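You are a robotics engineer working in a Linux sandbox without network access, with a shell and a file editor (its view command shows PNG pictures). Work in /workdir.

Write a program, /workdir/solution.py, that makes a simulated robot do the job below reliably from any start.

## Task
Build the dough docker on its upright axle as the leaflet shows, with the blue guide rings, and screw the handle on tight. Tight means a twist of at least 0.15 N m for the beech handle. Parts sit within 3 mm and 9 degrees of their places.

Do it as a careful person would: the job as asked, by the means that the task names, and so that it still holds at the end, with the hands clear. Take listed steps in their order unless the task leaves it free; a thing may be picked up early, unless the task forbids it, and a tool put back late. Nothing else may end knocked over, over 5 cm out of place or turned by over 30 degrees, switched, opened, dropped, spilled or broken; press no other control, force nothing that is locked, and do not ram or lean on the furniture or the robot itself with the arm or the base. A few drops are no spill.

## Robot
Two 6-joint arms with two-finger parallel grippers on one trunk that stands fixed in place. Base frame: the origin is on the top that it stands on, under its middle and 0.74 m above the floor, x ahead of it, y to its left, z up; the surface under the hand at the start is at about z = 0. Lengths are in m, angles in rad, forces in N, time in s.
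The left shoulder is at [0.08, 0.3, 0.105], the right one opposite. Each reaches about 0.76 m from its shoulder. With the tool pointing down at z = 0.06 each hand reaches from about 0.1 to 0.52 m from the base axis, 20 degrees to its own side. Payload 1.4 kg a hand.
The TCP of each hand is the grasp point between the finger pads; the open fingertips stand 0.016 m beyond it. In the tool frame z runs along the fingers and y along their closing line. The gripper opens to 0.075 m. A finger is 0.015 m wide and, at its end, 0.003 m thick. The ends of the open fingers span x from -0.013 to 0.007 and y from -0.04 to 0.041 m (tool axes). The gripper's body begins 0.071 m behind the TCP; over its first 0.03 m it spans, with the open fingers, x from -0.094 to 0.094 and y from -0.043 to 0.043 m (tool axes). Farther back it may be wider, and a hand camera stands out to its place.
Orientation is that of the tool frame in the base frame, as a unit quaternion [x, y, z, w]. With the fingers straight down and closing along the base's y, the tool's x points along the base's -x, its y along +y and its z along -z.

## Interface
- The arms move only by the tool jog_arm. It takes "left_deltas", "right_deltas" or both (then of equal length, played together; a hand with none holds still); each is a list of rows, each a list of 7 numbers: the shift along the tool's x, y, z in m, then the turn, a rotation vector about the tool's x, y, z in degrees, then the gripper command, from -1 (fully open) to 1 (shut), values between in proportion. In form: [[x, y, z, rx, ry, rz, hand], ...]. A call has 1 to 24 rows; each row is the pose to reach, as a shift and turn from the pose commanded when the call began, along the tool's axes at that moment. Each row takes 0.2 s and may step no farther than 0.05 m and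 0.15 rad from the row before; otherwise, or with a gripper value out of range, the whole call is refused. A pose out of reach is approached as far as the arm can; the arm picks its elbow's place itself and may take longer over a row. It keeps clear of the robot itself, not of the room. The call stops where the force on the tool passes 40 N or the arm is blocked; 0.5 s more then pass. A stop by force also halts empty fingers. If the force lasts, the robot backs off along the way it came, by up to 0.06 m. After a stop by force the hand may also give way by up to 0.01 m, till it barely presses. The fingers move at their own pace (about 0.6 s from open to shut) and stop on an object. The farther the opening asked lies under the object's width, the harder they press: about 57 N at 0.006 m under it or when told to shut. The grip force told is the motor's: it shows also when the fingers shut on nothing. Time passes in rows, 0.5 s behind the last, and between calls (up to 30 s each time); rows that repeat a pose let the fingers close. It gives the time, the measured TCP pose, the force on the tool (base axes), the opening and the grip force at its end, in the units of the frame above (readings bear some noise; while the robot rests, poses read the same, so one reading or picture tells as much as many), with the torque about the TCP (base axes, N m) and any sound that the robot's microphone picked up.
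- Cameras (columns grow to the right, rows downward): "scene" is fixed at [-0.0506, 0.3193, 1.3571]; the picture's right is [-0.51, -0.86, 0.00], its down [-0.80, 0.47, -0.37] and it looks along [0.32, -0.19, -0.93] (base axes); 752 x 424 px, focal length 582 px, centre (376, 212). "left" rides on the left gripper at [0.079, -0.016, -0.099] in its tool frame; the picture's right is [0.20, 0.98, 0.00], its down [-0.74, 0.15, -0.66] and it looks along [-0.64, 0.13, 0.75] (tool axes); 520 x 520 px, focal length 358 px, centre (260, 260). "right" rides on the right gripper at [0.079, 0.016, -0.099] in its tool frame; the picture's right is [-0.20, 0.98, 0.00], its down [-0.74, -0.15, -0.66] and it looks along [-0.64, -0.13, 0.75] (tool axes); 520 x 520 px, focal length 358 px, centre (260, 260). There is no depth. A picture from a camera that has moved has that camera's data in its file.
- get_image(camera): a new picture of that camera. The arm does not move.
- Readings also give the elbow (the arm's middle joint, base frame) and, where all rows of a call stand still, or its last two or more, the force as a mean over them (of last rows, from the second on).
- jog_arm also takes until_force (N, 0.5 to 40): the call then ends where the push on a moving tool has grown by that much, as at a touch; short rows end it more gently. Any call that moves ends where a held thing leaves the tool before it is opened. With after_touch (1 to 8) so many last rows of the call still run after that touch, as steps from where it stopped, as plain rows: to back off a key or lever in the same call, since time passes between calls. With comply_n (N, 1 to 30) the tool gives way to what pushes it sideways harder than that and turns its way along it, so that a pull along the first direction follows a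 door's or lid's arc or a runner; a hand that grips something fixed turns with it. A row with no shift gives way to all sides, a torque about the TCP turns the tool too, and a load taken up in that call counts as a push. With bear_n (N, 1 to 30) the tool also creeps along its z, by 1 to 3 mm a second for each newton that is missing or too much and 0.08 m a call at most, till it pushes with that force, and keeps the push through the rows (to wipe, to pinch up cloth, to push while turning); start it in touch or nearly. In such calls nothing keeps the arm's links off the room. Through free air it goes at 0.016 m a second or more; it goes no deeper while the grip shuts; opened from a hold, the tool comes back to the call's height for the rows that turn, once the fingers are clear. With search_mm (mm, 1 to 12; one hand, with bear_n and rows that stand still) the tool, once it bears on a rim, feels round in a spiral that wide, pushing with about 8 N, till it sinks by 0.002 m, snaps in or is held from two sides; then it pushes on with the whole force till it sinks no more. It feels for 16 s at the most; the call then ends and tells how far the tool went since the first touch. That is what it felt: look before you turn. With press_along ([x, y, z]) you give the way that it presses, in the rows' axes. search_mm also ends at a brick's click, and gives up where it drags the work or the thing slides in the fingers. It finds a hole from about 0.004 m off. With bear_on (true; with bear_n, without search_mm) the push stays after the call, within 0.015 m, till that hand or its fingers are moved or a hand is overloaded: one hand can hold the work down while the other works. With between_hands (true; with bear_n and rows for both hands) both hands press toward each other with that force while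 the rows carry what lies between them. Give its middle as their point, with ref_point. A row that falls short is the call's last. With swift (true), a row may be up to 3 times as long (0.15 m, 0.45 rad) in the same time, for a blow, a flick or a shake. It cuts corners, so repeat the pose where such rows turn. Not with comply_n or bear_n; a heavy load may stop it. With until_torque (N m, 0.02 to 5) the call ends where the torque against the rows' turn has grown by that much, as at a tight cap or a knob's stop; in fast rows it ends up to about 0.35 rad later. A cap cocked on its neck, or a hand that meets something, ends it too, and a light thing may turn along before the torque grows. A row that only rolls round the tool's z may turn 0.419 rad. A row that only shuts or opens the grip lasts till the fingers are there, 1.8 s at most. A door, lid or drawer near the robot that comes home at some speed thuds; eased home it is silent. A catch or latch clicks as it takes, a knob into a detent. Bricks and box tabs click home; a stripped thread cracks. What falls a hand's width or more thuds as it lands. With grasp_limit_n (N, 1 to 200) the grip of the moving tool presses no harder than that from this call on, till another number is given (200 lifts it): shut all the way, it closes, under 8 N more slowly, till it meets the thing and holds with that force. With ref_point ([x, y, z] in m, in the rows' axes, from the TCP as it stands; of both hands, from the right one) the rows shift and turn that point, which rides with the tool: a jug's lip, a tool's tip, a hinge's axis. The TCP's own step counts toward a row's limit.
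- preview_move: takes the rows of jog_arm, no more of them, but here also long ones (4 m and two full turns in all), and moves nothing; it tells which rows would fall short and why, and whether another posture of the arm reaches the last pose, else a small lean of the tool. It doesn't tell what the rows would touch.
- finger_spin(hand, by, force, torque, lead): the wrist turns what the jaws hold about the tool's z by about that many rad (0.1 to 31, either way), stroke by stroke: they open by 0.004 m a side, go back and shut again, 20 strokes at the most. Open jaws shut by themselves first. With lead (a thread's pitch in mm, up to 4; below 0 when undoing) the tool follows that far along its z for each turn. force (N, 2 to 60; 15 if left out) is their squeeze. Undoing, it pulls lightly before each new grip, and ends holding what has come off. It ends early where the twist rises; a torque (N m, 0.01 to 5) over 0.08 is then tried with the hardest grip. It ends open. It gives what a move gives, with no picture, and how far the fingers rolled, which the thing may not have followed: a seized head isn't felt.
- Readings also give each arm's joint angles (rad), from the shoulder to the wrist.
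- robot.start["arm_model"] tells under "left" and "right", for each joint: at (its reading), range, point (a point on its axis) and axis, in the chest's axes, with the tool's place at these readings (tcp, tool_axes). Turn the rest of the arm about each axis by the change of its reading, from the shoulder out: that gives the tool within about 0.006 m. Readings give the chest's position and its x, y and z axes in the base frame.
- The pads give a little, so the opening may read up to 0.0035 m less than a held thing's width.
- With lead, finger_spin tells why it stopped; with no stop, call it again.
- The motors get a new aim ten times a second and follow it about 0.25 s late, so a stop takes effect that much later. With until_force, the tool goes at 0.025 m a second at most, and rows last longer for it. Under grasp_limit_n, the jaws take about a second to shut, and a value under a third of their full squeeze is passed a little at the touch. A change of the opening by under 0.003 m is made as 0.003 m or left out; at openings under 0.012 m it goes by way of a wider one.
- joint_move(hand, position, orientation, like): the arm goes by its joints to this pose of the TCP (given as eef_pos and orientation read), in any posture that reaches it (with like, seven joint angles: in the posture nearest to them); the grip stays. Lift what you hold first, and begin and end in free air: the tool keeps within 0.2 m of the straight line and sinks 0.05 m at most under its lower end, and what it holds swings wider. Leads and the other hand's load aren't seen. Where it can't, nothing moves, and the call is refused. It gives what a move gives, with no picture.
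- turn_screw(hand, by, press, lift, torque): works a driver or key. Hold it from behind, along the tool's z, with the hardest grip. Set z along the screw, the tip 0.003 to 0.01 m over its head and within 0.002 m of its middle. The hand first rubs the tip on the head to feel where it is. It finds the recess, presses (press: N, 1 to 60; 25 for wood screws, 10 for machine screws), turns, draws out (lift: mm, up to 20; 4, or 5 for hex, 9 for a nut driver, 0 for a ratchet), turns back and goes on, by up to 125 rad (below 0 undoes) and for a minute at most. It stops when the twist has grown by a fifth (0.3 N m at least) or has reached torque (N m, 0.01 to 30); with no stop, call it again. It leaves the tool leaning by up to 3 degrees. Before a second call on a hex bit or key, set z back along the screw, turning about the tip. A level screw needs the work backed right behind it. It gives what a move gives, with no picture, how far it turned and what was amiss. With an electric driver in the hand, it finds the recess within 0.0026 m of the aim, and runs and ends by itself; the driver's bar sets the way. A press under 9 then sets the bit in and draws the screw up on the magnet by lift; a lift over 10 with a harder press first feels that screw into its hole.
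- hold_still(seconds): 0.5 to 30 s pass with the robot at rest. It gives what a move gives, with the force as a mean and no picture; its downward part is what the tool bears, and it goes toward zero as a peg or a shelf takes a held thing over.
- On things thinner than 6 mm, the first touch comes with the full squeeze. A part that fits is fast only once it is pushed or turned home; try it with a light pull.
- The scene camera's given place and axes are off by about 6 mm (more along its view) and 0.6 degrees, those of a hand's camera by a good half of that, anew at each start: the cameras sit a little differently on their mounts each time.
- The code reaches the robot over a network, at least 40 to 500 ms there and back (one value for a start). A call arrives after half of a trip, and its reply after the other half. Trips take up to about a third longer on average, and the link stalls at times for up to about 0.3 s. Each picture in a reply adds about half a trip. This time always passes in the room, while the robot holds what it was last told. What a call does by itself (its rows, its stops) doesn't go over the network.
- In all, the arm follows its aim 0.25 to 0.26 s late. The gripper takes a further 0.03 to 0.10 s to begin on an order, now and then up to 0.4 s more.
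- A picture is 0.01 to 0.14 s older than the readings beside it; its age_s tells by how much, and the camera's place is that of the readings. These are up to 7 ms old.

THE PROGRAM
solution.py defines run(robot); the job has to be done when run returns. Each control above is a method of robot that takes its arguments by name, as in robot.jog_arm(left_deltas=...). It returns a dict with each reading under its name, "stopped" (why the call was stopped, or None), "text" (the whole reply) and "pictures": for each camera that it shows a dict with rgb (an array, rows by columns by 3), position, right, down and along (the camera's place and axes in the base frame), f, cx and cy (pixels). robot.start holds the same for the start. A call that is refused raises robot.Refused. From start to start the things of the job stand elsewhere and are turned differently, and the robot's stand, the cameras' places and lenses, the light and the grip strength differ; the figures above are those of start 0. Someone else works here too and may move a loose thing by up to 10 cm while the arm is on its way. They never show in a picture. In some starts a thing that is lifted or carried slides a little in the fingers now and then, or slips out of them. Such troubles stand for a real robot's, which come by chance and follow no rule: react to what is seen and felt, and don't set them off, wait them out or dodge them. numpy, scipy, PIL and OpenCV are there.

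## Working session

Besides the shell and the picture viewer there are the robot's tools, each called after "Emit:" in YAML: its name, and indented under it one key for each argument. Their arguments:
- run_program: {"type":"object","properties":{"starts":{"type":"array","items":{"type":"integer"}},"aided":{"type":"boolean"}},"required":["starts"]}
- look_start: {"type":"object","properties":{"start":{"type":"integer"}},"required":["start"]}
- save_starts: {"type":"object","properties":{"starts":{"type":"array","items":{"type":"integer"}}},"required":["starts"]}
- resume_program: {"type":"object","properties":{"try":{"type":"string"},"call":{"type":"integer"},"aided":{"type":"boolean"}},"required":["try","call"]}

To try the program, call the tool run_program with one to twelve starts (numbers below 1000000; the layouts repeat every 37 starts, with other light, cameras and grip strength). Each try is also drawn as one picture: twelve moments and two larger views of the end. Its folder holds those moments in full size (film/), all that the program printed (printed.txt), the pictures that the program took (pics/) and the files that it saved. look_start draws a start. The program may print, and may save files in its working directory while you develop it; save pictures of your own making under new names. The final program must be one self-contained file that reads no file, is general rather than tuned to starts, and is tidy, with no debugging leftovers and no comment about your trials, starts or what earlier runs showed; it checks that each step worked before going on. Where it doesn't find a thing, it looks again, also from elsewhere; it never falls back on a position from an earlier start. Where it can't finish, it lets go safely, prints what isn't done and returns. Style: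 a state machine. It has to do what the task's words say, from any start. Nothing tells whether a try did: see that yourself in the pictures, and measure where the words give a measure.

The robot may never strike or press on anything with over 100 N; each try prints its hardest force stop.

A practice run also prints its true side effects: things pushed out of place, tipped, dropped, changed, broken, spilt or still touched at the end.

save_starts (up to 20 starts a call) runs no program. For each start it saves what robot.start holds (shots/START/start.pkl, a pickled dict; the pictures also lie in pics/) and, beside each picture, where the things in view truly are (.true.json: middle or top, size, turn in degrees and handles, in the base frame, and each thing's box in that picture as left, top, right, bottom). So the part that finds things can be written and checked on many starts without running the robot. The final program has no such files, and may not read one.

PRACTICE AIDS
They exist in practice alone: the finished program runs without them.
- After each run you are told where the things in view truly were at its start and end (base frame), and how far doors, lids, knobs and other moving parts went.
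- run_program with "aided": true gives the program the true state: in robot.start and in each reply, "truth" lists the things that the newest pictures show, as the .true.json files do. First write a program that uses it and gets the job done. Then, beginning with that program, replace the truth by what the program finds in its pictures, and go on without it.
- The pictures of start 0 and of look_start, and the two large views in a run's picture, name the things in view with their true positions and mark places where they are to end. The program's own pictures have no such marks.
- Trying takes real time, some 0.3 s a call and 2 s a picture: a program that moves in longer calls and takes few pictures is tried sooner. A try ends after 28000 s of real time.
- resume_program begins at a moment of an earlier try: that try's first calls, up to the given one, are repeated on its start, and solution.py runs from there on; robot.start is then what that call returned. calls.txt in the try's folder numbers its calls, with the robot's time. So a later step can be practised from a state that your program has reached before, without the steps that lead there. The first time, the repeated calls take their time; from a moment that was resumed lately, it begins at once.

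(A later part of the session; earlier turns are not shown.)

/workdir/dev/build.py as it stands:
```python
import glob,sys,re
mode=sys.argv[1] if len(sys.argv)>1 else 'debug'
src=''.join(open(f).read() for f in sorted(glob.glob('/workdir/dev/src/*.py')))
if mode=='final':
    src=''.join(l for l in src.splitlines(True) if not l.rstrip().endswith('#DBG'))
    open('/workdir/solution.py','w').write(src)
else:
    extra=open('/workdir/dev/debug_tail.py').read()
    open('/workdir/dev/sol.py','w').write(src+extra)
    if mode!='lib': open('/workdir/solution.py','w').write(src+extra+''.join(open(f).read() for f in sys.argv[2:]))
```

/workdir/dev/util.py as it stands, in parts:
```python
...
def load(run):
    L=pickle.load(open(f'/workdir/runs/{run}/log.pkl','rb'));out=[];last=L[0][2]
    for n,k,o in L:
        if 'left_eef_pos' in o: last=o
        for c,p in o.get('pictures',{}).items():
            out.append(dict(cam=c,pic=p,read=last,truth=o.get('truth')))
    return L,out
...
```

```bash
cd /workdir/runs/015*; cut -c1-260 out.txt
```

```text
[1] == SCREW ['screwing']
[1] strokes 65.0000 17.4340 120.0000
[16]  stroke 120 [ 1.8  1.4 -0.4] 24.5000 [(24.5, 0.1), (24.5, 0.03), (24.5, 0.13), (24.5, 0.04), (24.5, 0.1), (24.5, 0.12), (24.5, 0.15), (24.5, 0.09)]
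[28]  stroke 240 [ 2.3  2.  -0.5] 24.5000 [(24.5, 0.02), (24.5, 0.03), (24.5, 0.07), (24.5, 0.1), (24.5, 0.14), (24.5, 0.15), (24.5, 0.1), (24.5, 0.1)]
[40]  stroke 360 [ 2.3  1.3 -0.6] 24.7000 [(24.5, 0.13), (24.5, 0.1), (24.5, 0.12), (24.5, 0.11), (24.5, 0.05), (24.5, 0.06), (24.5, 0.09), (24.5, 0.11)]
[52]  stroke 480 [ 2.1  2.  -0.1] 24.5000 [(24.5, 0.11), (24.5, 0.1), (24.5, 0.1), (24.5, 0.13), (24.5, 0.07), (24.5, 0.07), (24.5, 0.07), (24.5, 0.07)]
[64]  stroke 600 [ 2.1  1.4 -0.3] 24.7000 [(24.5, 0.11), (24.5, 0.12), (24.5, 0.12), (24.5, 0.11), (24.5, 0.12), (24.5, 0.13), (24.5, 0.16), (24.5, 0.08)]
[76]  stroke 720 [ 2.1  2.  -0.8] 24.5000 [(24.5, 0.1), (24.5, 0.1), (24.5, 0.08), (24.5, 0.11), (24.5, 0.09), (24.5, 0.15), (24.5, 0.12), (24.5, 0.1)]
[88]  stroke 840 [ 1.7  2.3 -0.1] 24.5000 [(24.5, 0.09), (24.5, 0.13), (24.5, 0.11), (24.5, 0.11), (24.5, 0.14), (24.5, 0.12), (24.5, 0.11), (24.5, 0.08)]
[100]  stroke 960 [1.6 1.1 0.4] 24.7000 [(24.5, 0.09), (24.5, 0.1), (24.5, 0.01), (24.5, 0.09), (24.5, 0.11), (24.5, 0.12), (24.5, 0.12), (24.5, 0.07)]
[112]  stroke 1080 [ 1.6  1.9 -1.4] 24.5000 [(24.5, 0.08), (24.5, 0.09), (24.5, 0.05), (24.5, 0.1), (24.5, 0.14), (24.5, 0.06), (24.5, 0.09), (24.5, 0.07)]
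[124]  stroke 1200 [ 2.6  2.3 -1.2] 24.7000 [(24.7, 0.13), (24.7, 0.04), (24.7, 0.16), (24.7, 0.12), (24.7, 0.11), (24.7, 0.14), (24.7, 0.06), (24.7, 0.09)]
[136]  stroke 1320 [1.7 2.1 0. ] 24.7000 [(24.7, 0.14), (24.7, 0.12), (24.7, 0.13), (24.7, 0.12), (24.7, 0.09), (24.7, 0.15), (24.7, 0.13), (24.7, 0.05)]
[148]  stroke 1440 [ 1.   1.7 -0.5] 24.5000 [(24.5, 0.08), (24.5, 0.1), (24.5, 0.1), (24.5, 0.1), (24.5, 0.16), (24.5, 0.13), (24.5, 0.18), (24.5, 0.22)]
[153]  stroke 1455 [-1.6  0.7 -0.3] 24.5000 [(25.7, 0.7)]
[157] == FINISH []
[158] cpu 2.7053
```

View /workdir/runs/015_start0/film.png

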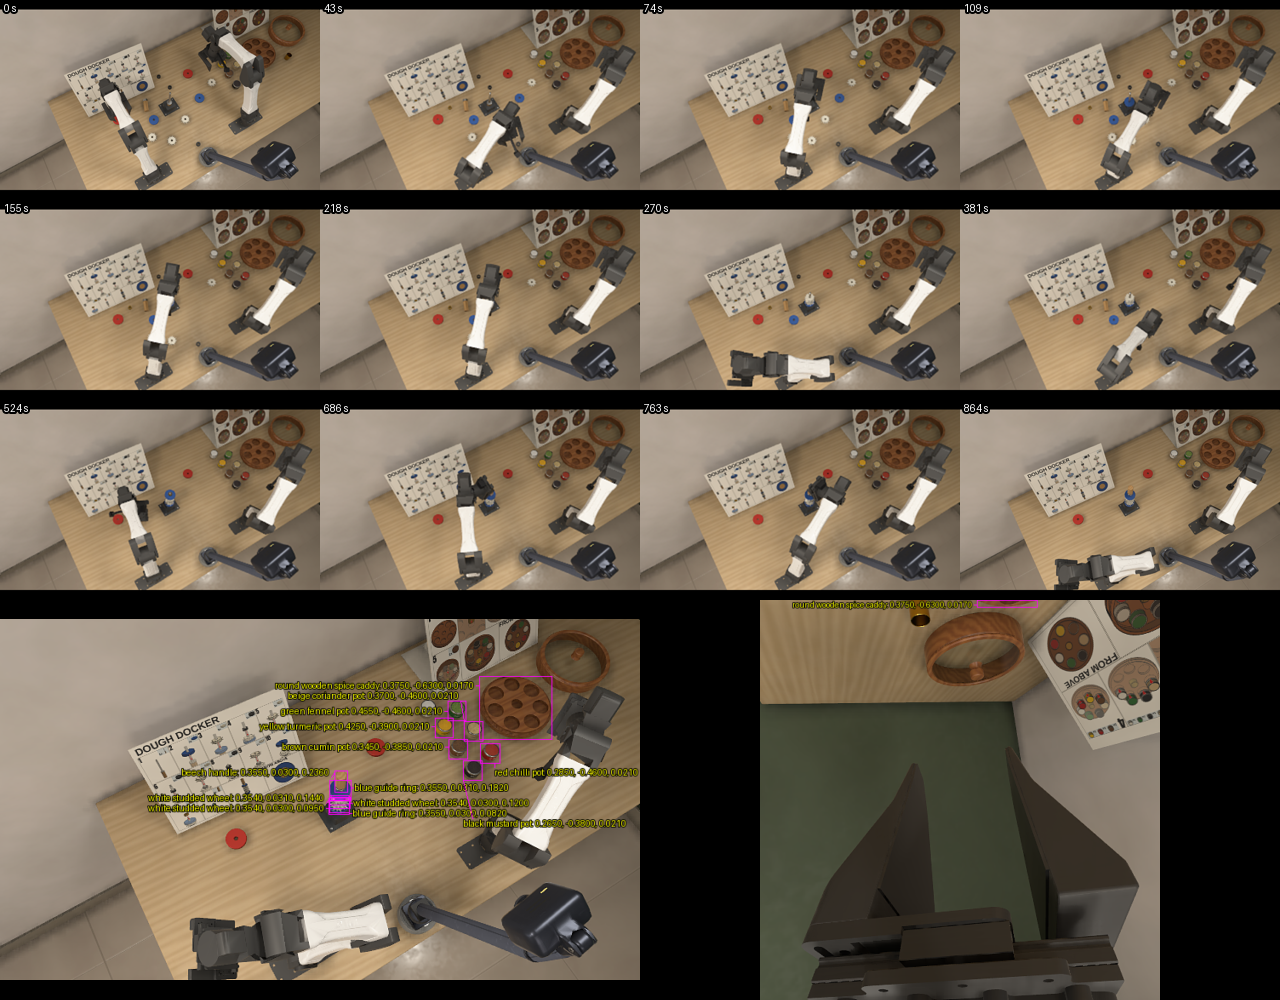

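```bash
cd /workdir/runs; for d in 006_start0 006_start37 006_start74 014_start0 015_start0; do echo $d; ls -la --time-style=full-iso $d | awk '{print $7,$9}' | tr '\n' ' '; echo; ls -la --time-style=full-iso $d/pics | sed -n '4p;$p' | awk '{print $7,$9}'; done; nproc; free -g; df -h /workdir | tail -1
```

```text
006_start0
  17:44:56.534932016 . 19:40:17.399184968 .. 00:00:00.000000000 calls.txt 17:44:56.518932015 film 00:00:00.000000000 film.png 17:44:49.606931762 log.pkl 17:44:49.474797861 pics 17:44:48.839436769 printed.txt 17:42:44.620591023 solution.py 
00:00:00.000000000 000_left.json
00:00:00.000000000 162_left.png
006_start37
  17:44:59.050932108 . 19:40:17.399184968 .. 00:00:00.000000000 calls.txt 17:44:59.034932107 film 00:00:00.000000000 film.png 17:44:51.374931827 log.pkl 17:44:51.327756051 pics 17:44:50.755372795 printed.txt 17:42:38.699299076 solution.py 
00:00:00.000000000 000_left.json
00:00:00.000000000 163_left.png
006_start74
  17:45:05.486932343 . 19:40:17.399184968 .. 00:00:00.000000000 calls.txt 17:45:05.470932342 film 00:00:00.000000000 film.png 17:44:59.194932113 log.pkl 17:44:59.146241285 pics 17:44:58.479150005 printed.txt 17:42:43.747628905 solution.py 
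00:00:00.000000000 000_left.json
00:00:00.000000000 163_left.png
014_start0
  19:18:42.107137626 . 19:40:17.399184968 .. 00:00:00.000000000 calls.txt 19:18:42.075137625 film 00:00:00.000000000 film.png 19:18:27.379137087 log.pkl 19:18:27.384847508 out.txt 19:17:15.033481480 pics 19:18:27.329346681 printed.txt 19:08:54.466103176 solution.py 
00:00:00.000000000 000_left.json
00:00:00.000000000 457_left.png
015_start0
  20:09:41.015249426 . 19:40:17.399184968 .. 00:00:00.000000000 calls.txt 20:09:40.947249424 film 00:00:00.000000000 film.png 20:09:22.348415128 log.pkl 20:09:22.352217328 out.txt 20:09:22.343312738 printed.txt 19:40:17.405482764 solution.py 19:48:55.503203904 state_in.pkl 
2
               total        used        free      shared  buff/cache   available
Mem:               3           0           3           0           0           3
Swap:              0           0           0
/dev/vda        252G  2.6G   79G   4% /ls: cannot access '015_start0/pics': No such file or directory
```

```bash
cd /workdir/dev; rm -f ../runs/015_start0/state_in.pkl; python build.py debug
```

```text
(no output)
```

Emit:
run_program:
  starts: [1,2,3,5,7,10,15,21,24,28,32,36]
  aided: true

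```text
start 1: the program ran to its end; ended at 773 s after 557 calls; force stops 0; side effects: none; picture: runs/016_start1/film.png
truly, at the start (base frame, m): blue guide ring middle [0.409, 0.197, 0.006], turned -174.0 degrees; white studded wheel middle [0.371, -0.107, 0.007], turned 3.0 degrees; black spacer middle [0.41, 0.1, 0.006], turned -133.0 degrees; white studded wheel middle [0.181, 0.024, 0.007], turned 75.0 degrees; black spacer middle [0.38, -0.201, 0.006], turned -179.0 degrees; white studded wheel middle [0.305, 0.335, 0.007], turned -165.0 degrees; black spacer middle [0.272, 0.053, 0.006], turned 46.0 degrees; white studded wheel middle [0.297, 0.172, 0.007], turned 25.0 degrees; blue guide ring middle [0.264, -0.15, 0.006], turned -15.0 degrees; brass collar middle [0.454, 0.26, 0.005], turned -140.0 degrees; beech handle middle [0.184, -0.214, 0.015], turned -116.0 degrees; red guide ring middle [0.435, 0.32, 0.006], turned 90.0 degrees; yellow turmeric pot middle [0.425, -0.39, 0.021], turned 0.0 degrees; brown cumin pot middle [0.345, -0.385, 0.021], turned 0.0 degrees; white salt pot middle [0.505, -0.385, 0.021], turned 0.0 degrees; red guide ring middle [0.48, -0.18, 0.006], turned 90.0 degrees
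truly, at the end (base frame, m): blue guide ring middle [0.355, 0.031, 0.182], turned 157.0 degrees; white studded wheel middle [0.354, 0.03, 0.095], turned 114.0 degrees; white studded wheel middle [0.354, 0.03, 0.12], turned 141.0 degrees; white studded wheel middle [0.355, 0.031, 0.144], turned 3.0 degrees; blue guide ring middle [0.354, 0.03, 0.082], turned 2.0 degrees; beech handle middle [0.355, 0.03, 0.236], turned 135.0 degrees; red chilli pot middle [0.285, -0.46, 0.021], turned 0.0 degrees; black mustard pot middle [0.265, -0.38, 0.021], turned 0.0 degrees; brown cumin pot middle [0.345, -0.385, 0.021], turned 0.0 degrees; beige coriander pot middle [0.37, -0.46, 0.021], turned 0.0 degrees; round wooden spice caddy middle [0.375, -0.63, 0.017], turned -90.0 degrees; yellow turmeric pot middle [0.425, -0.39, 0.021], turned 0.0 degrees; green fennel pot middle [0.455, -0.46, 0.021], turned 0.0 degrees
The handle took 4.0 turns and a twist of 0.67 N m.
The docker is built and its handle is tight.

start 2: the program ran to its end; ended at 478 s after 215 calls; force stops 0; side effects: none; picture: runs/016_start2/film.png
truly, at the start (base frame, m): blue guide ring middle [0.319, 0.497, 0.006], turned 4.0 degrees; white studded wheel middle [0.346, 0.406, 0.007], turned 114.0 degrees; white studded wheel middle [0.148, 0.376, 0.007], turned -167.0 degrees; black spacer middle [0.231, 0.294, 0.006], turned 173.0 degrees; white studded wheel middle [0.334, 0.295, 0.007], turned 37.0 degrees; black spacer middle [0.169, 0.244, 0.006], turned 106.0 degrees; white studded wheel middle [0.215, 0.481, 0.007], turned 6.0 degrees; blue guide ring middle [0.111, 0.127, 0.006], turned 124.0 degrees; brass collar middle [0.246, 0.2, 0.005], turned -6.0 degrees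; beech handle middle [0.484, 0.277, 0.015], turned 8.0 degrees; spice caddy leaflet middle [0.534, -0.3, 0.133], turned -90.0 degrees; round wooden spice caddy middle [0.275, -0.28, 0.017], turned -90.0 degrees; red guide ring middle [0.335, 0.67, 0.006], turned 90.0 degrees; green fennel pot middle [0.355, -0.11, 0.021], turned 0.0 degrees; beige coriander pot middle [0.27, -0.11, 0.021], turned 0.0 degrees; docker axle middle [0.255, 0.38, 0.108], turned -90.0 degrees
truly, at the end (base frame, m): blue guide ring middle [0.319, 0.497, 0.006], turned 4.0 degrees; white studded wheel middle [0.346, 0.406, 0.007], turned 114.0 degrees; black spacer middle [0.125, 0.467, 0.006], turned -134.0 degrees; black spacer middle [0.231, 0.294, 0.006], turned 173.0 degrees; white studded wheel middle [0.334, 0.295, 0.007], turned 37.0 degrees; black spacer middle [0.169, 0.244, 0.006], turned 106.0 degrees; blue guide ring middle [0.155, 0.064, 0.006], turned -158.0 degrees; brass collar middle [0.246, 0.2, 0.005], turned -6.0 degrees; beech handle middle [0.484, 0.277, 0.015], turned 8.0 degrees; docker axle middle [0.255, 0.38, 0.108], turned -90.0 degrees; round wooden spice caddy middle [0.275, -0.28, 0.017], turned -90.0 degrees; red guide ring middle [0.335, 0.67, 0.006], turned 90.0 degrees
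pick: the jaws missed the blue ring
pick: the jaws missed the blue ring
pick: the jaws missed the blue ring
pick: the jaws missed the blue ring
pick: the jaws missed the blue ring
pick: the jaws missed the blue ring
pick: the jaws missed the blue ring
pick: the jaws missed the blue ring
Not done: blue ring, wheel, spacer, wheel, spacer, wheel, spacer, wheel, blue ring, collar, handle, screwing

start 3: the program ran to its end; ended at 244 s after 191 calls; force stops 0; side effects: dk wheel3 is still touched; picture: runs/016_start3/film.png
truly, at the start (base frame, m): blue guide ring middle [0.343, -0.086, 0.006], turned 64.0 degrees; white studded wheel middle [0.545, -0.063, 0.007], turned -33.0 degrees; black spacer middle [0.156, -0.119, 0.006], turned 144.0 degrees; white studded wheel middle [0.448, 0.082, 0.007], turned 168.0 degrees; black spacer middle [0.458, -0.005, 0.006], turned -98.0 degrees; white studded wheel middle [0.139, 0.07, 0.007], turned 113.0 degrees; black spacer middle [0.276, -0.183, 0.006], turned 138.0 degrees; white studded wheel middle [0.334, 0.156, 0.007], turned -149.0 degrees; blue guide ring middle [0.191, -0.182, 0.006], turned 89.0 degrees; brass collar middle [0.387, 0.252, 0.005], turned -74.0 degrees; beech handle middle [0.484, 0.181, 0.015], turned -71.0 degrees; red guide ring middle [0.435, 0.32, 0.006], turned 90.0 degrees; yellow turmeric pot middle [0.425, -0.39, 0.021], turned 0.0 degrees; brown cumin pot middle [0.345, -0.385, 0.021], turned 0.0 degrees; white salt pot middle [0.505, -0.385, 0.021], turned 0.0 degrees; red guide ring middle [0.48, -0.18, 0.006], turned 90.0 degrees
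truly, at the end (base frame, m): blue guide ring middle [0.343, -0.086, 0.006], turned 64.0 degrees; white studded wheel middle [0.354, 0.03, 0.12], turned -27.0 degrees; black spacer middle [0.355, 0.03, 0.132], turned 173.0 degrees; white studded wheel middle [0.445, 0.083, 0.04], turned 168.0 degrees; black spacer middle [0.458, -0.005, 0.006], turned -98.0 degrees; white studded wheel middle [0.139, 0.07, 0.007], turned 112.0 degrees; white studded wheel middle [0.355, 0.031, 0.095], turned -169.0 degrees; blue guide ring middle [0.355, 0.031, 0.083], turned 117.0 degrees; beech handle middle [0.484, 0.181, 0.015], turned -71.0 degrees; docker axle middle [0.355, 0.03, 0.108], turned -90.0 degrees; red guide ring middle [0.435, 0.32, 0.006], turned 90.0 degrees; dough docker leaflet middle [0.634, 0.25, 0.133], turned -90.0 degrees; red guide ring middle [0.48, -0.18, 0.006], turned 90.0 degrees; red chilli pot middle [0.285, -0.46, 0.021], turned 0.0 degrees; black mustard pot middle [0.265, -0.38, 0.021], turned 0.0 degrees; brown cumin pot middle [0.345, -0.385, 0.021], turned 0.0 degrees
pick: the jaws missed the wheel
mount: the left arm has no free way
lay: the left arm has no free way
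lay: the left arm has no free way
lay: the left arm has no free way
lay: the left arm has no free way
lay: the left arm has no free way
lay: the left arm has no free way
lay: the left arm has no free way
finish: the left arm has no free way
Not done: wheel, spacer, wheel, blue ring, collar, handle, screwing

start 5: the program ran to its end; ended at 266 s after 99 calls; force stops 0; side effects: none; picture: runs/016_start5/film.png
truly, at the start (base frame, m): blue guide ring middle [0.147, 0.027, 0.006], turned 100.0 degrees; white studded wheel middle [0.43, -0.328, 0.007], turned -9.0 degrees; black spacer middle [0.301, 0.098, 0.006], turned -8.0 degrees; white studded wheel middle [0.524, -0.168, 0.007], turned -59.0 degrees; black spacer middle [0.251, 0.063, 0.006], turned 161.0 degrees; white studded wheel middle [0.235, -0.251, 0.007], turned 178.0 degrees; black spacer middle [0.356, 0.04, 0.006], turned -86.0 degrees; white studded wheel middle [0.278, -0.028, 0.007], turned -44.0 degrees; blue guide ring middle [0.587, -0.056, 0.006], turned -135.0 degrees; brass collar middle [0.544, -0.002, 0.005], turned 177.0 degrees; beech handle middle [0.63, -0.012, 0.015], turned 131.0 degrees; dough docker leaflet middle [0.426, 0.256, 0.133], turned -45.0 degrees; red guide ring middle [0.223, 0.18, 0.006], turned 135.0 degrees; docker axle middle [0.371, -0.081, 0.108], turned -45.0 degrees; black mustard pot middle [0.598, -0.435, 0.021], turned 45.0 degrees; red guide ring middle [0.608, -0.141, 0.006], turned 135.0 degrees
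truly, at the end (base frame, m): blue guide ring middle [0.147, 0.027, 0.006], turned 100.0 degrees; white studded wheel middle [0.43, -0.328, 0.007], turned -9.0 degrees; black spacer middle [0.301, 0.098, 0.006], turned -8.0 degrees; white studded wheel middle [0.524, -0.168, 0.007], turned -59.0 degrees; black spacer middle [0.251, 0.063, 0.006], turned 161.0 degrees; white studded wheel middle [0.235, -0.251, 0.007], turned 178.0 degrees; black spacer middle [0.356, 0.04, 0.006], turned -86.0 degrees; white studded wheel middle [0.278, -0.028, 0.007], turned -44.0 degrees; blue guide ring middle [0.587, -0.056, 0.006], turned -135.0 degrees; brass collar middle [0.544, -0.002, 0.005], turned 177.0 degrees; beech handle middle [0.63, -0.012, 0.015], turned 131.0 degrees; dough docker leaflet middle [0.426, 0.256, 0.133], turned -45.0 degrees; red guide ring middle [0.223, 0.18, 0.006], turned 135.0 degrees
choose: the axle's tip is not to be seen
choose: the axle's tip is not to be seen
choose: the axle's tip is not to be seen
choose: the axle's tip is not to be seen
choose: the axle's tip is not to be seen
choose: the axle's tip is not to be seen
choose: the axle's tip is not to be seen
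choose: the axle's tip is not to be seen
Not done: blue ring, wheel, spacer, wheel, spacer, wheel, spacer, wheel, blue ring, collar, handle, screwing

start 7: the program ran to its end; ended at 372 s after 235 calls; force stops 0; side effects: dk spacer2 is still touched; picture: runs/016_start7/film.png
truly, at the start (base frame, m): blue guide ring middle [0.452, -0.017, 0.006], turned -167.0 degrees; white studded wheel middle [0.424, 0.167, 0.007], turned 147.0 degrees; black spacer middle [0.595, -0.027, 0.006], turned 56.0 degrees; white studded wheel middle [0.186, -0.131, 0.007], turned 85.0 degrees; black spacer middle [0.358, -0.121, 0.006], turned -154.0 degrees; white studded wheel middle [0.193, 0.194, 0.007], turned 164.0 degrees; black spacer middle [0.249, 0.002, 0.006], turned -130.0 degrees; white studded wheel middle [0.35, 0.331, 0.007], turned -41.0 degrees; blue guide ring middle [0.281, -0.08, 0.006], turned -171.0 degrees; brass collar middle [0.131, 0.249, 0.005], turned -2.0 degrees; beech handle middle [0.482, -0.093, 0.015], turned -9.0 degrees; red guide ring middle [0.435, 0.32, 0.006], turned 90.0 degrees; yellow turmeric pot middle [0.425, -0.39, 0.021], turned 0.0 degrees; brown cumin pot middle [0.345, -0.385, 0.021], turned 0.0 degrees; white salt pot middle [0.505, -0.385, 0.021], turned 0.0 degrees; red guide ring middle [0.48, -0.18, 0.006], turned 90.0 degrees
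truly, at the end (base frame, m): blue guide ring middle [0.452, -0.017, 0.006], turned -167.0 degrees; white studded wheel middle [0.355, 0.03, 0.145], turned 121.0 degrees; black spacer middle [0.593, -0.024, 0.048], turned 56.0 degrees; white studded wheel middle [0.355, 0.03, 0.095], turned 115.0 degrees; black spacer middle [0.355, 0.03, 0.132], turned -140.0 degrees; white studded wheel middle [0.193, 0.194, 0.007], turned 164.0 degrees; white studded wheel middle [0.354, 0.031, 0.12], turned -89.0 degrees; blue guide ring middle [0.354, 0.03, 0.083], turned -155.0 degrees; brass collar middle [0.131, 0.249, 0.005], turned -2.0 degrees; beech handle middle [0.482, -0.093, 0.015], turned -9.0 degrees; red guide ring middle [0.48, -0.18, 0.006], turned 90.0 degrees; docker axle middle [0.355, 0.03, 0.108], turned -90.0 degrees; dough docker leaflet middle [0.625, 0.264, 0.133], turned -89.0 degrees; white salt pot middle [0.505, -0.385, 0.021], turned 0.0 degrees; red guide ring middle [0.435, 0.32, 0.006], turned 90.0 degrees; yellow turmeric pot middle [0.425, -0.39, 0.021], turned 0.0 degrees
lay: the right arm has no free way
lay: the right arm has no free way
lay: the right arm has no free way
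lay: the right arm has no free way
lay: the right arm has no free way
lay: the right arm has no free way
lay: the right arm has no free way
lay: the right arm has no free way
finish: the right arm has no free way
Not done: spacer, wheel, blue ring, collar, handle, screwing

start 10: the program ran to its end; ended at 272 s after 162 calls; force stops 0; side effects: none; picture: runs/016_start10/film.png
truly, at the start (base frame, m): blue guide ring middle [0.489, 0.049, 0.006], turned 176.0 degrees; white studded wheel middle [0.418, 0.196, 0.007], turned 156.0 degrees; black spacer middle [0.334, 0.204, 0.006], turned -32.0 degrees; white studded wheel middle [0.345, -0.166, 0.007], turned 174.0 degrees; black spacer middle [0.477, 0.124, 0.006], turned -20.0 degrees; white studded wheel middle [0.179, 0.139, 0.007], turned -66.0 degrees; black spacer middle [0.455, -0.035, 0.006], turned 79.0 degrees; white studded wheel middle [0.266, 0.131, 0.007], turned -99.0 degrees; blue guide ring middle [0.147, -0.151, 0.006], turned -147.0 degrees; brass collar middle [0.388, 0.092, 0.005], turned -110.0 degrees; beech handle middle [0.193, -0.029, 0.015], turned -130.0 degrees; red guide ring middle [0.435, 0.32, 0.006], turned 90.0 degrees; yellow turmeric pot middle [0.425, -0.39, 0.021], turned 0.0 degrees; brown cumin pot middle [0.345, -0.385, 0.021], turned 0.0 degrees; white salt pot middle [0.505, -0.385, 0.021], turned 0.0 degrees; red guide ring middle [0.48, -0.18, 0.006], turned 90.0 degrees
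truly, at the end (base frame, m): blue guide ring middle [0.489, 0.049, 0.006], turned 176.0 degrees; white studded wheel middle [0.418, 0.196, 0.007], turned 156.0 degrees; black spacer middle [0.334, 0.204, 0.006], turned -32.0 degrees; white studded wheel middle [0.345, -0.166, 0.007], turned 174.0 degrees; black spacer middle [0.477, 0.124, 0.006], turned -20.0 degrees; white studded wheel middle [0.179, 0.139, 0.007], turned -66.0 degrees; black spacer middle [0.455, -0.035, 0.006], turned 79.0 degrees; white studded wheel middle [0.266, 0.131, 0.007], turned -99.0 degrees; blue guide ring middle [0.147, -0.151, 0.006], turned -147.0 degrees; brass collar middle [0.388, 0.092, 0.005], turned -110.0 degrees; beech handle middle [0.193, -0.029, 0.015], turned -130.0 degrees; red chilli pot middle [0.285, -0.46, 0.021], turned 0.0 degrees; black mustard pot middle [0.265, -0.38, 0.021], turned 0.0 degrees; brown cumin pot middle [0.345, -0.385, 0.021], turned 0.0 degrees; beige coriander pot middle [0.37, -0.46, 0.021], turned 0.0 degrees; round wooden spice caddy middle [0.375, -0.63, 0.017], turned -90.0 degrees
choose: the axle's tip is not to be seen
choose: the axle's tip is not to be seen
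choose: the axle's tip is not to be seen
choose: the axle's tip is not to be seen
choose: the axle's tip is not to be seen
choose: the axle's tip is not to be seen
choose: the axle's tip is not to be seen
choose: the axle's tip is not to be seen
Not done: blue ring, wheel, spacer, wheel, spacer, wheel, spacer, wheel, blue ring, collar, handle, screwing

start 15: the program ran to its end; ended at 490 s after 314 calls; force stops 0; side effects: none; picture: runs/016_start15/film.png
truly, at the start (base frame, m): blue guide ring middle [0.413, 0.568, 0.006], turned -108.0 degrees; white studded wheel middle [0.202, 0.333, 0.007], turned 117.0 degrees; black spacer middle [0.366, 0.43, 0.006], turned 20.0 degrees; white studded wheel middle [0.32, 0.27, 0.007], turned -47.0 degrees; black spacer middle [0.388, 0.354, 0.006], turned -98.0 degrees; white studded wheel middle [0.159, 0.433, 0.007], turned -57.0 degrees; black spacer middle [0.535, 0.301, 0.006], turned 114.0 degrees; white studded wheel middle [0.207, 0.659, 0.007], turned -162.0 degrees; blue guide ring middle [0.276, 0.567, 0.006], turned -85.0 degrees; brass collar middle [0.318, 0.367, 0.005], turned 30.0 degrees; beech handle middle [0.265, 0.185, 0.015], turned 174.0 degrees; round wooden spice caddy middle [0.325, -0.23, 0.017], turned -90.0 degrees; spice caddy leaflet middle [0.584, -0.25, 0.133], turned -90.0 degrees; red guide ring middle [0.385, 0.72, 0.006], turned 90.0 degrees; docker axle middle [0.305, 0.43, 0.108], turned -90.0 degrees; green fennel pot middle [0.405, -0.06, 0.021], turned 0.0 degrees
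truly, at the end (base frame, m): blue guide ring middle [0.305, 0.429, 0.083], turned -88.0 degrees; white studded wheel middle [0.305, 0.43, 0.145], turned 144.0 degrees; black spacer middle [0.366, 0.43, 0.006], turned 20.0 degrees; white studded wheel middle [0.304, 0.43, 0.095], turned -12.0 degrees; white studded wheel middle [0.159, 0.433, 0.007], turned -57.0 degrees; white studded wheel middle [0.305, 0.429, 0.12], turned -175.0 degrees; blue guide ring middle [0.276, 0.567, 0.006], turned -85.0 degrees; brass collar middle [0.318, 0.367, 0.005], turned 30.0 degrees; beech handle middle [0.265, 0.185, 0.015], turned 174.0 degrees; docker axle middle [0.305, 0.43, 0.108], turned -90.0 degrees
pick: the jaws missed the wheel
pick: the left arm has no free way
pick: the left arm has no free way
search: no spacer is to be found
search: no spacer is to be found
search: no spacer is to be found
search: no spacer is to be found
search: no spacer is to be found
search: no spacer is to be found
search: no spacer is to be found
search: no spacer is to be found
Not done: spacer, wheel, blue ring, collar, handle, screwing

start 21: the program ran to its end; ended at 574 s after 359 calls; force stops 0; side effects: none; picture: runs/016_start21/film.png
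truly, at the start (base frame, m): blue guide ring middle [0.227, 0.349, 0.006], turned -55.0 degrees; white studded wheel middle [0.416, 0.268, 0.007], turned 41.0 degrees; black spacer middle [0.237, 0.483, 0.006], turned -118.0 degrees; white studded wheel middle [0.586, 0.308, 0.007], turned -19.0 degrees; black spacer middle [0.28, 0.27, 0.006], turned 116.0 degrees; black spacer middle [0.379, 0.187, 0.006], turned 92.0 degrees; white studded wheel middle [0.34, 0.577, 0.007], turned -138.0 degrees; blue guide ring middle [0.347, 0.092, 0.006], turned 62.0 degrees; brass collar middle [0.189, 0.203, 0.005], turned 15.0 degrees; beech handle middle [0.477, 0.459, 0.015], turned -70.0 degrees; round wooden spice caddy middle [0.375, -0.28, 0.017], turned -90.0 degrees; beige coriander pot middle [0.37, -0.11, 0.021], turned 0.0 degrees; green fennel pot middle [0.455, -0.11, 0.021], turned 0.0 degrees; spice caddy leaflet middle [0.634, -0.3, 0.133], turned -90.0 degrees; red guide ring middle [0.435, 0.67, 0.006], turned 90.0 degrees; yellow turmeric pot middle [0.425, -0.04, 0.021], turned 0.0 degrees
truly, at the end (base frame, m): blue guide ring middle [0.227, 0.349, 0.006], turned -55.0 degrees; white studded wheel middle [0.354, 0.38, 0.145], turned 16.0 degrees; white studded wheel middle [0.355, 0.381, 0.12], turned 4.0 degrees; black spacer middle [0.355, 0.38, 0.157], turned 126.0 degrees; white studded wheel middle [0.116, 0.429, 0.007], turned -17.0 degrees; white studded wheel middle [0.355, 0.381, 0.095], turned -172.0 degrees; blue guide ring middle [0.355, 0.38, 0.083], turned 117.0 degrees; brass collar middle [0.189, 0.203, 0.005], turned 15.0 degrees; beech handle middle [0.477, 0.459, 0.015], turned -70.0 degrees; docker axle middle [0.355,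 0.38, 0.108], turned -90.0 degrees
pick: the jaws missed the wheel
pick: the jaws missed the wheel
search: no wheel is to be found
search: no wheel is to be found
search: no wheel is to be found
search: no wheel is to be found
search: no wheel is to be found
search: no wheel is to be found
Not done: wheel, blue ring, collar, handle, screwing

start 24: the program ran to its end; ended at 486 s after 282 calls; force stops 0; side effects: none; picture: runs/016_start24/film.png
truly, at the start (base frame, m): blue guide ring middle [0.305, 0.535, 0.006], turned -115.0 degrees; white studded wheel middle [0.212, 0.351, 0.007], turned -53.0 degrees; black spacer middle [0.193, 0.439, 0.006], turned 164.0 degrees; white studded wheel middle [0.547, 0.313, 0.007], turned -109.0 degrees; black spacer middle [0.431, 0.459, 0.006], turned -117.0 degrees; white studded wheel middle [0.412, 0.582, 0.007], turned -70.0 degrees; black spacer middle [0.439, 0.346, 0.006], turned -165.0 degrees; white studded wheel middle [0.303, 0.708, 0.007], turned 54.0 degrees; blue guide ring middle [0.201, 0.199, 0.006], turned -82.0 degrees; brass collar middle [0.467, 0.502, 0.005], turned -1.0 degrees; beech handle middle [0.391, 0.19, 0.015], turned 29.0 degrees; round wooden spice caddy middle [0.375, -0.23, 0.017], turned -90.0 degrees; spice caddy leaflet middle [0.634, -0.25, 0.133], turned -90.0 degrees; docker axle middle [0.355, 0.43, 0.108], turned -90.0 degrees; beige coriander pot middle [0.37, -0.06, 0.021], turned 0.0 degrees; green fennel pot middle [0.455, -0.06, 0.021], turned 0.0 degrees
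truly, at the end (base frame, m): blue guide ring middle [0.355, 0.43, 0.083], turned -137.0 degrees; white studded wheel middle [0.354, 0.43, 0.145], turned -83.0 degrees; white studded wheel middle [0.356, 0.43, 0.12], turned -117.0 degrees; black spacer middle [0.431, 0.459, 0.006], turned -117.0 degrees; white studded wheel middle [0.412, 0.582, 0.007], turned -70.0 degrees; white studded wheel middle [0.355, 0.43, 0.095], turned 16.0 degrees; blue guide ring middle [0.201, 0.199, 0.006], turned -82.0 degrees; brass collar middle [0.467, 0.502, 0.005], turned -1.0 degrees; beech handle middle [0.391, 0.19, 0.015], turned 29.0 degrees; docker axle middle [0.355, 0.43, 0.108], turned -90.0 degrees
search: no spacer is to be found
search: no spacer is to be found
search: no spacer is to be found
search: no spacer is to be found
search: no spacer is to be found
search: no spacer is to be found
search: no spacer is to be found
search: no spacer is to be found
Not done: spacer, wheel, blue ring, collar, handle, screwing

start 28: the program ran to its end; ended at 883 s after 565 calls; force stops 0; side effects: none; picture: runs/016_start28/film.png
truly, at the start (base frame, m): blue guide ring middle [0.33, 0.013, 0.006], turned 173.0 degrees; white studded wheel middle [0.418, 0.023, 0.007], turned -9.0 degrees; black spacer middle [0.174, 0.42, 0.006], turned -106.0 degrees; white studded wheel middle [0.354, -0.2, 0.007], turned -85.0 degrees; black spacer middle [0.326, 0.231, 0.006], turned -124.0 degrees; white studded wheel middle [0.421, 0.296, 0.007], turned -54.0 degrees; black spacer middle [0.261, 0.103, 0.006], turned -96.0 degrees; white studded wheel middle [0.219, 0.268, 0.007], turned 29.0 degrees; blue guide ring middle [0.471, 0.114, 0.006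], turned -2.0 degrees; brass collar middle [0.323, -0.052, 0.005], turned -64.0 degrees; beech handle middle [0.176, -0.104, 0.015], turned 158.0 degrees; yellow turmeric pot middle [0.425, -0.29, 0.021], turned 0.0 degrees; brown cumin pot middle [0.345, -0.285, 0.021], turned 0.0 degrees; beige coriander pot middle [0.37, -0.36, 0.021], turned 0.0 degrees; green fennel pot middle [0.455, -0.36, 0.021], turned 0.0 degrees; white salt pot middle [0.505, -0.285, 0.021], turned 0.0 degrees
truly, at the end (base frame, m): blue guide ring middle [0.355, 0.13, 0.082], turned -165.0 degrees; white studded wheel middle [0.354, 0.13, 0.144], turned -20.0 degrees; white studded wheel middle [0.355, 0.13, 0.12], turned -56.0 degrees; white studded wheel middle [0.354, 0.13, 0.095], turned -81.0 degrees; blue guide ring middle [0.355, 0.13, 0.182], turned -19.0 degrees; beech handle middle [0.355, 0.13, 0.236], turned 145.0 degrees; red chilli pot middle [0.285, -0.36, 0.021], turned 0.0 degrees; black mustard pot middle [0.265, -0.28, 0.021], turned 0.0 degrees; round wooden spice caddy middle [0.375, -0.53, 0.017], turned -90.0 degrees; beige coriander pot middle [0.37, -0.36, 0.021], turned 0.0 degrees; brown cumin pot middle [0.345, -0.285, 0.021], turned 0.0 degrees; red guide ring middle [0.435, 0.42, 0.006], turned 90.0 degrees; green fennel pot middle [0.455, -0.36, 0.021], turned 0.0 degrees; yellow turmeric pot middle [0.425, -0.29, 0.021], turned 0.0 degrees
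The handle took 4.0 turns and a twist of 0.57 N m.
The docker is built and its handle is tight.

start 32: the program ran to its end; ended at 301 s after 210 calls; force stops 0; side effects: none; picture: runs/016_start32/film.png
truly, at the start (base frame, m): blue guide ring middle [0.201, 0.116, 0.006], turned 141.0 degrees; white studded wheel middle [0.076, -0.098, 0.007], turned -13.0 degrees; black spacer middle [0.473, 0.082, 0.006], turned 121.0 degrees; white studded wheel middle [0.355, -0.192, 0.007], turned 170.0 degrees; black spacer middle [0.226, -0.232, 0.006], turned -7.0 degrees; white studded wheel middle [0.367, 0.061, 0.007], turned 129.0 degrees; black spacer middle [0.249, 0.241, 0.006], turned -159.0 degrees; white studded wheel middle [0.058, 0.117, 0.007], turned -142.0 degrees; blue guide ring middle [0.397, -0.103, 0.006], turned -91.0 degrees; brass collar middle [0.244, 0.026, 0.005], turned -28.0 degrees; beech handle middle [0.559, 0.041, 0.015], turned -177.0 degrees; dough docker leaflet middle [0.342, 0.342, 0.133], turned -45.0 degrees; black mustard pot middle [0.527, -0.364, 0.021], turned 45.0 degrees; red guide ring middle [0.152, 0.251, 0.006], turned 135.0 degrees; brown cumin pot middle [0.587, -0.311, 0.021], turned 45.0 degrees; red chilli pot middle [0.598, -0.407, 0.021], turned 45.0 degrees
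truly, at the end (base frame, m): blue guide ring middle [0.3, -0.011, 0.083], turned 160.0 degrees; white studded wheel middle [0.3, -0.01, 0.095], turned 40.0 degrees; black spacer middle [0.3, -0.01, 0.132], turned 59.0 degrees; white studded wheel middle [0.3, -0.01, 0.12], turned 176.0 degrees; white studded wheel middle [0.367, 0.061, 0.007], turned 129.0 degrees; black spacer middle [0.249, 0.241, 0.006], turned -159.0 degrees; white studded wheel middle [0.057, 0.116, 0.007], turned -139.0 degrees; blue guide ring middle [0.397, -0.103, 0.006], turned -91.0 degrees; brass collar middle [0.244, 0.026, 0.005], turned -28.0 degrees; beech handle middle [0.559, 0.041, 0.015], turned -177.0 degrees; dough docker leaflet middle [0.342, 0.342, 0.133], turned -45.0 degrees
mount: the left arm has no free way
pick: the jaws missed the wheel
recover: the left arm fell short
recover: the left arm fell short
recover: the left arm fell short
recover: the left arm fell short
recover: the left arm fell short
recover: the left arm fell short
recover: the left arm fell short
finish: the left arm fell short
Not done: wheel, spacer, wheel, blue ring, collar, handle, screwing

start 36: the program ran to its end; ended at 418 s after 351 calls; force stops 0; side effects: none; picture: runs/016_start36/film.png
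truly, at the start (base frame, m): blue guide ring middle [0.443, 0.485, 0.006], turned 1.0 degrees; white studded wheel middle [0.271, 0.578, 0.007], turned -87.0 degrees; black spacer middle [0.173, 0.562, 0.006], turned 51.0 degrees; white studded wheel middle [0.393, 0.291, 0.007], turned 57.0 degrees; black spacer middle [0.515, 0.385, 0.006], turned 71.0 degrees; white studded wheel middle [0.447, 0.569, 0.007], turned -134.0 degrees; white studded wheel middle [0.182, 0.692, 0.007], turned -60.0 degrees; blue guide ring middle [0.346, 0.131, 0.006], turned -93.0 degrees; brass collar middle [0.368, 0.226, 0.005], turned 84.0 degrees; beech handle middle [0.253, 0.418, 0.015], turned 47.0 degrees; round wooden spice caddy middle [0.375, -0.23, 0.017], turned -90.0 degrees; docker axle middle [0.355, 0.43, 0.108], turned -90.0 degrees; red guide ring middle [0.48, 0.22, 0.006], turned 90.0 degrees; spice caddy leaflet middle [0.634, -0.25, 0.133], turned -90.0 degrees; beige coriander pot middle [0.37, -0.06, 0.021], turned 0.0 degrees; green fennel pot middle [0.455, -0.06, 0.021], turned 0.0 degrees
truly, at the end (base frame, m): blue guide ring middle [0.355, 0.429, 0.182], turned 47.0 degrees; white studded wheel middle [0.354, 0.43, 0.12], turned -114.0 degrees; white studded wheel middle [0.354, 0.43, 0.095], turned -108.0 degrees; blue guide ring middle [0.354, 0.429, 0.082], turned -82.0 degrees; brass collar middle [0.354, 0.43, 0.192], turned 178.0 degrees; beech handle middle [0.355, 0.43, 0.241], turned -179.0 degrees; docker axle middle [0.355, 0.43, 0.108], turned -91.0 degrees; red guide ring middle [0.48, 0.22, 0.006], turned 90.0 degrees; red guide ring middle [0.435, 0.72, 0.006], turned 90.0 degrees; dough docker leaflet middle [0.634, 0.65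, 0.133], turned -90.0 degrees; round wooden spice caddy middle [0.375, -0.23, 0.017], turned -90.0 degrees
mount: the left arm cannot reach
recover: the left arm has no free way
recover: the left arm has no free way
recover: the left arm has no free way
recover: the left arm has no free way
recover: the left arm has no free way
recover: the left arm has no free way
recover: the left arm has no free way
finish: the left arm has no free way
Not done: screwing
```

```bash
cd /workdir/runs; grep -v -E "sink|== (CHOOSE|PICK|MOUNT)" 016_start2/out.txt | cut -c1-330 | head -50
```

```text
[1] == SURVEY ['blue ring']
[8] stand [0.1512 0.5408 0.    ] 0.4728
[24] stand [0.2342 0.3744 0.    ] 0.5395
[24] handle [0.4849 0.277  7.7667] 0.9896
[38] stand [0.2555 0.3716 0.    ] 0.6504
[38] handle [0.4894 0.2795 7.6429] 0.9936
[38] things [('blue ring', 2, [0.112, 0.127]), ('red ring', 4, [0.382, 0.172]), ('wheel', 3, [0.335, 0.297]), ('wheel', 5, [0.347, 0.408]), ('spacer', 2, [0.17, 0.244]), ('spacer', 3, [0.233, 0.295]), ('spacer', 1, [0.238, 0.694]), ('collar', 6, [0.248, 0.201]), ('collar', 1, [0.65, -0.322]), ('spacer', 1, [0.037, 0.314]), ('col
[38] plan left [0.1124 0.1267] [312.  33.   0.] -5.9000 None [0.28 0.06 0.  ]
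[40]  fit [-0.7  1.3  0.4] 1.0000
[43]  fit [-0.7  1.3  0.3] 1.0000
[47]  shut 0.0000
[49] LOST blue ring [0.1117 0.128 ]
[49] TROUBLE the jaws missed the blue ring
[49] == RECOVER ['blue ring']
[51] == SEARCH ['blue ring']
[54] plan left [0.1111 0.1278] [312.  33.   0.] -5.8000 None [0.28 0.06 0.  ]
[56]  fit [ 0.4 -0.2  0.5] 1.0000
[59]  fit [ 0.9 -0.   0.5] 1.0000
[63]  shut 0.0000
[65] LOST blue ring [0.112  0.1278]
[65] TROUBLE the jaws missed the blue ring
[65] == RECOVER ['blue ring']
[67] == SEARCH ['blue ring']
[69] plan left [0.1295 0.1313] [320.  33.   0.] -5.8000 None [0.28 0.06 0.  ]
[72]  fit [-1.6  0.3  0.4] 0.9792
[75]  fit [-0.8  0.6  0.5] 0.9861
[79]  shut 0.0000
[81] LOST blue ring [0.1287 0.132 ]
[81] TROUBLE the jaws missed the blue ring
[81] == RECOVER ['blue ring']
[83] == SEARCH ['blue ring']
[86] plan left [0.1212 0.1141] [312.  33.   0.] -5.9000 None [0.28 0.06 0.  ]
[88]  fit [0.8 0.9 0.6] 1.0000
[91]  fit [1.  0.9 0.6] 1.0000
[95]  shut 0.0000
[97] LOST blue ring [0.1222 0.115 ]
[97] TROUBLE the jaws missed the blue ring
[97] == RECOVER ['blue ring']
[99] == SEARCH ['blue ring']
[103] == SEARCH ['blue ring']
[106] == SEARCH ['blue ring']
[108] gone spacer [0.2376 0.6937] False
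[108] == SEARCH ['blue ring']
[110] == SEARCH ['blue ring']
[112] plan left [0.1486 0.0974] [304.  33.   0.] -6.0000 None [0.28 0.06 0.  ]
[115]  fit [-1.7  0.5  0.5] 0.9636
[118]  fit [-1.   0.8  0.6] 0.9861
[122]  shut 0.0000
[124] LOST blue ring [0.1476 0.0982]
[124] TROUBLE the jaws missed the blue ring
```

```bash
cd /workdir/runs; grep -h -E "shut" 016_start*/out.txt | awk '{printf "%.1f ", $3*1000}' ; echo; for s in 3 15 21 32; do echo "--$s"; grep -B9 -A1 "jaws missed" 016_start$s/out.txt | cut -c1-200 | grep -v "== "; done
```

```text
55.0 53.0 22.6 53.0 23.0 53.0 22.6 52.3 55.0 19.9 24.6 24.2 55.1 52.8 22.9 53.1 22.9 39.1 52.5 53.1 0.0 0.0 0.0 0.0 0.0 0.0 0.0 0.0 55.4 52.1 22.8 52.3 22.8 53.3 22.8 0.0 0.0 55.0 52.2 22.6 52.0 22.8 52.9 55.2 53.1 22.8 53.1 22.7 52.7 22.7 53.1 55.1 19.6 24.3 55.0 52.2 23.0 40.0 52.8 22.7 53.1 55.4 55.4 49.4 22.9 53.0 22.9 40.0 55.2 53.1 22.8 53.1 23.0 53.1 22.7 52.6 54.9 19.9 23.9 54.9 53.2 22.7 52.9 22.7 52.9 22.7 
--3
[115] plan left [0.1402 0.0692] [288.  33.   0.] -6.1000 -0.7444 None
[117]  fit [ 0.3 -1.6  1.5] 0.9405
[119]    sink 0.0200 [-0.2 -0.1 -0.4]
[120]  fit [ 0.1 -0.9  1.8] 0.8929
[123]    sink 0.0000 [ 0.5  0.5 -9.3]
[124]  shut 0.0400
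[126] LOST wheel [0.1403 0.0684]
[126] TROUBLE the jaws missed the wheel
--15
[176] plan left [0.2094 0.333 ] [40. 33.  0.] -1.9000 0.4819 None
[178]  fit [0.4 1.6 0.4] 0.7857
[180]    sink 0.0200 [-0.5 -2.9 -1.2]
[181]  fit [ 0.7  3.1 -0.1] 0.6786
[184]    sink 0.0000 [ -0.2  -1.4 -12.5]
[185]  shut 0.0391
[187] LOST wheel [0.2101 0.3361]
[187] TROUBLE the jaws missed the wheel
--21
[301] plan left [0.108  0.4352] [16. 30.  0.] -5.0000 0.2843 None
[305]  fit [ 0.8  0.5 -0.9] 0.8571
[307]    sink 0.0200 [-0.3  0.7  0.2]
[308]  fit [ 1.1  0.2 -0.9] 0.9048
[311]    sink 0.0000 [  0.    0.5 -13.2]
[312]  shut 0.0000
[314] LOST wheel [0.1091 0.4355]
[314] TROUBLE the jaws missed the wheel
--
[340] plan left [0.1088 0.4335] [16. 30.  0.] -4.5000 0.2843 None
[344]  fit [ 1.4 -1.6 -1.3] 0.8810
[346]    sink 0.0200 [ 0.7  4.3 -4.3]
[347]  fit [ 1.2 -1.5 -0.7] 0.9405
[350]    sink 0.0000 [ -0.6   5.5 -15. ]
[351]  shut 0.0000
[353] LOST wheel [0.11   0.4321]
[353] TROUBLE the jaws missed the wheel
--32
[190] plan left [0.0672 0.111 ] [232.  33.   0.] -5.7000 -0.9019 None
[192]  fit [1.4 0.8 0. ] 0.8333
[194]    sink 0.0200 [-0.6  1.3 -1.7]
[195]  fit [1.2 0.6 0.2] 0.6071
[198]    sink 0.0000 [ 0.1 -1.  -8.8]
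[199]  shut 0.0400
[201] LOST wheel [0.0684 0.1116]
[201] TROUBLE the jaws missed the wheel
```

```bash
cd /workdir/dev; cat > show.py <<'EOF'
# show.py run from to : prints the log's lines of some calls
import sys,pickle,glob,numpy as np
np.set_printoptions(precision=4,suppress=True,linewidth=200)
from scipy.spatial.transform import Rotation as R
d=glob.glob(f'/workdir/runs/{sys.argv[1]}')[0];L=pickle.load(open(d+'/log.pkl','rb'))
side=sys.argv[4] if len(sys.argv)>4 else 'left'
for i in range(int(sys.argv[2]),int(sys.argv[3])+1):
    n,k,o=L[i]
    if side+'_eef_pos' in o: print(i,n,len(k.get(side+'_deltas',[])),np.array(o[side+'_eef_pos']),'F',o[side+'_force'],'w',o[side+'_grip_width'],(np.array(o[side+'_joint angles'])*57.3).round(0)[[0,1,3,4,5,6]],o.get('stopped') or '',[l[:150] for l in o.get('text','').splitlines() if not l.startswith(('clock','left','right','chest','taken','stops so'))])
    else: print(i,n,k)
EOF
python show.py 016_start3 115 125; python show.py 016_start2 38 48;  ls ../runs/016_start3/pics | head -80 | tr '\n' ' '; grep -c . ../runs/016_start*/out.txt; grep -h TEXT ../runs/016_start*/out.txt | cut -d' ' -f2- | cut -c1-200 | sort | uniq -c | sort -rn | head
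```

```text
115 jog_arm 11 [0.1373 0.0723 0.0718] F [1.8, -3.2, 2.8] w 0.0739 [ 70. -28. 142.  33.  88.  -3.]  []
116 get_image {'camera': 'left'}
117 jog_arm 2 [0.1381 0.0698 0.0594] F [0.4, 0.8, 1.8] w 0.0739 [ 70. -28. 144.  29.  88.  -3.]  []
118 jog_arm 2 [0.1372 0.0694 0.0416] F [-0.3, -0.2, 1.6] w 0.0739 [ 70. -25. 147.  25.  88.  -3.]  []
119 get_image {'camera': 'left'}
120 jog_arm 1 [0.1363 0.0695 0.0334] F [-0.9, 1.5, 2.7] w 0.0739 [ 71. -25. 149.  22.  88.  -3.]  []
121 jog_arm 1 [0.1361 0.07   0.0313] F [0.1, 1.4, 2.0] w 0.0739 [ 71. -25. 149.  22.  88.  -3.]  []
122 jog_arm 1 [0.1362 0.0695 0.0309] F [1.0, 0.9, 2.5] w 0.0739 [ 71. -25. 149.  21.  88.  -3.]  []
123 jog_arm 3 [0.1359 0.0699 0.0294] F [0.6, -0.5, 1.3] w 0.04 [ 71. -25. 150.  21.  88.  -3.]  []
124 jog_arm 3 [0.1358 0.0699 0.0294] F [1.1, -0.4, 0.8] w 0.0739 [ 71. -25. 150.  21.  88.  -3.]  []
125 jog_arm 2 [0.1369 0.0719 0.0658] F [-1.0, 2.0, -4.4] w 0.0739 [ 70. -27. 142.  32.  88.  -4.]  []
38 jog_arm 19 [0.1123 0.1324 0.0688] F [1.4, 0.6, 1.0] w 0.0751 [ 82. -41. 146.  48. 107.  30.]  []
39 get_image {'camera': 'left'}
40 jog_arm 2 [0.1112 0.1322 0.0553] F [1.2, -0.7, 2.5] w 0.0751 [ 83. -41. 149.  45. 108.  30.]  []
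41 jog_arm 2 [0.1099 0.1347 0.0389] F [1.7, -0.1, 2.8] w 0.0751 [ 83. -41. 153.  41. 108.  30.]  []
42 get_image {'camera': 'left'}
43 jog_arm 1 [0.1115 0.134  0.0295] F [-1.0, -2.3, 2.9] w 0.0751 [ 83. -40. 155.  39. 108.  30.]  []
44 jog_arm 1 [0.1113 0.1342 0.0292] F [-0.6, -0.8, 1.3] w 0.0751 [ 83. -40. 155.  39. 108.  30.]  []
45 jog_arm 1 [0.1113 0.1342 0.0291] F [-1.4, -0.5, 1.0] w 0.0751 [ 83. -40. 155.  39. 108.  30.]  []
46 jog_arm 3 [0.1118 0.1338 0.0287] F [-0.2, -1.9, 1.4] w 0.0 [ 83. -40. 155.  39. 108.  30.]  []
47 jog_arm 3 [0.1118 0.1337 0.029 ] F [-0.5, -2.2, 0.2] w 0.0751 [ 83. -40. 155.  39. 108.  30.]  []
48 jog_arm 2 [0.1107 0.134  0.0627] F [1.2, 2.5, -1.2] w 0.0751 [ 83. -39. 146.  48. 108.  30.]  []
000_left.json 000_left.png 000_right.json 000_right.png 000_scene.json 000_scene.png 001_scene.json 001_scene.png 007_scene.json 007_scene.png 011_left.json 011_left.png 013_left.json 013_left.png 016_left.json 016_left.png 018_left.json 018_left.png 021_left.json 021_left.png 025_left.json 025_left.png 027_left.json 027_left.png 030_left.json 030_left.png 033_left.json 033_left.png 036_left.json 036_left.png 038_left.json 038_left.png 041_left.json 041_left.png 043_left.json 043_left.png 047_left.json 047_left.png 050_left.json 050_left.png 056_left.json 056_left.png 063_left.json 063_left.png 074_left.json 074_left.png 079_left.json 079_left.png 082_left.json 082_left.png 088_left.json 088_left.png 095_left.json 095_left.png 106_left.json 106_left.png 109_left.json 109_left.png 113_left.json 113_left.png 118_left.json 118_left.png 124_left.json 124_left.png 134_left.json 134_left.png 138_left.json 138_left.png 141_left.json 141_left.png 153_left.json 153_left.png 156_left.json 156_left.png 162_left.json 162_left.png 168_left.json 168_left.png 178_left.json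 178_left.png ../runs/016_start1/out.txt:257
../runs/016_start10/out.txt:80
../runs/016_start15/out.txt:233
../runs/016_start2/out.txt:136
../runs/016_start21/out.txt:241
../runs/016_start24/out.txt:197
../runs/016_start28/out.txt:260
../runs/016_start3/out.txt:141
../runs/016_start32/out.txt:136
../runs/016_start36/out.txt:220
../runs/016_start5/out.txt:80
../runs/016_start7/out.txt:152
```

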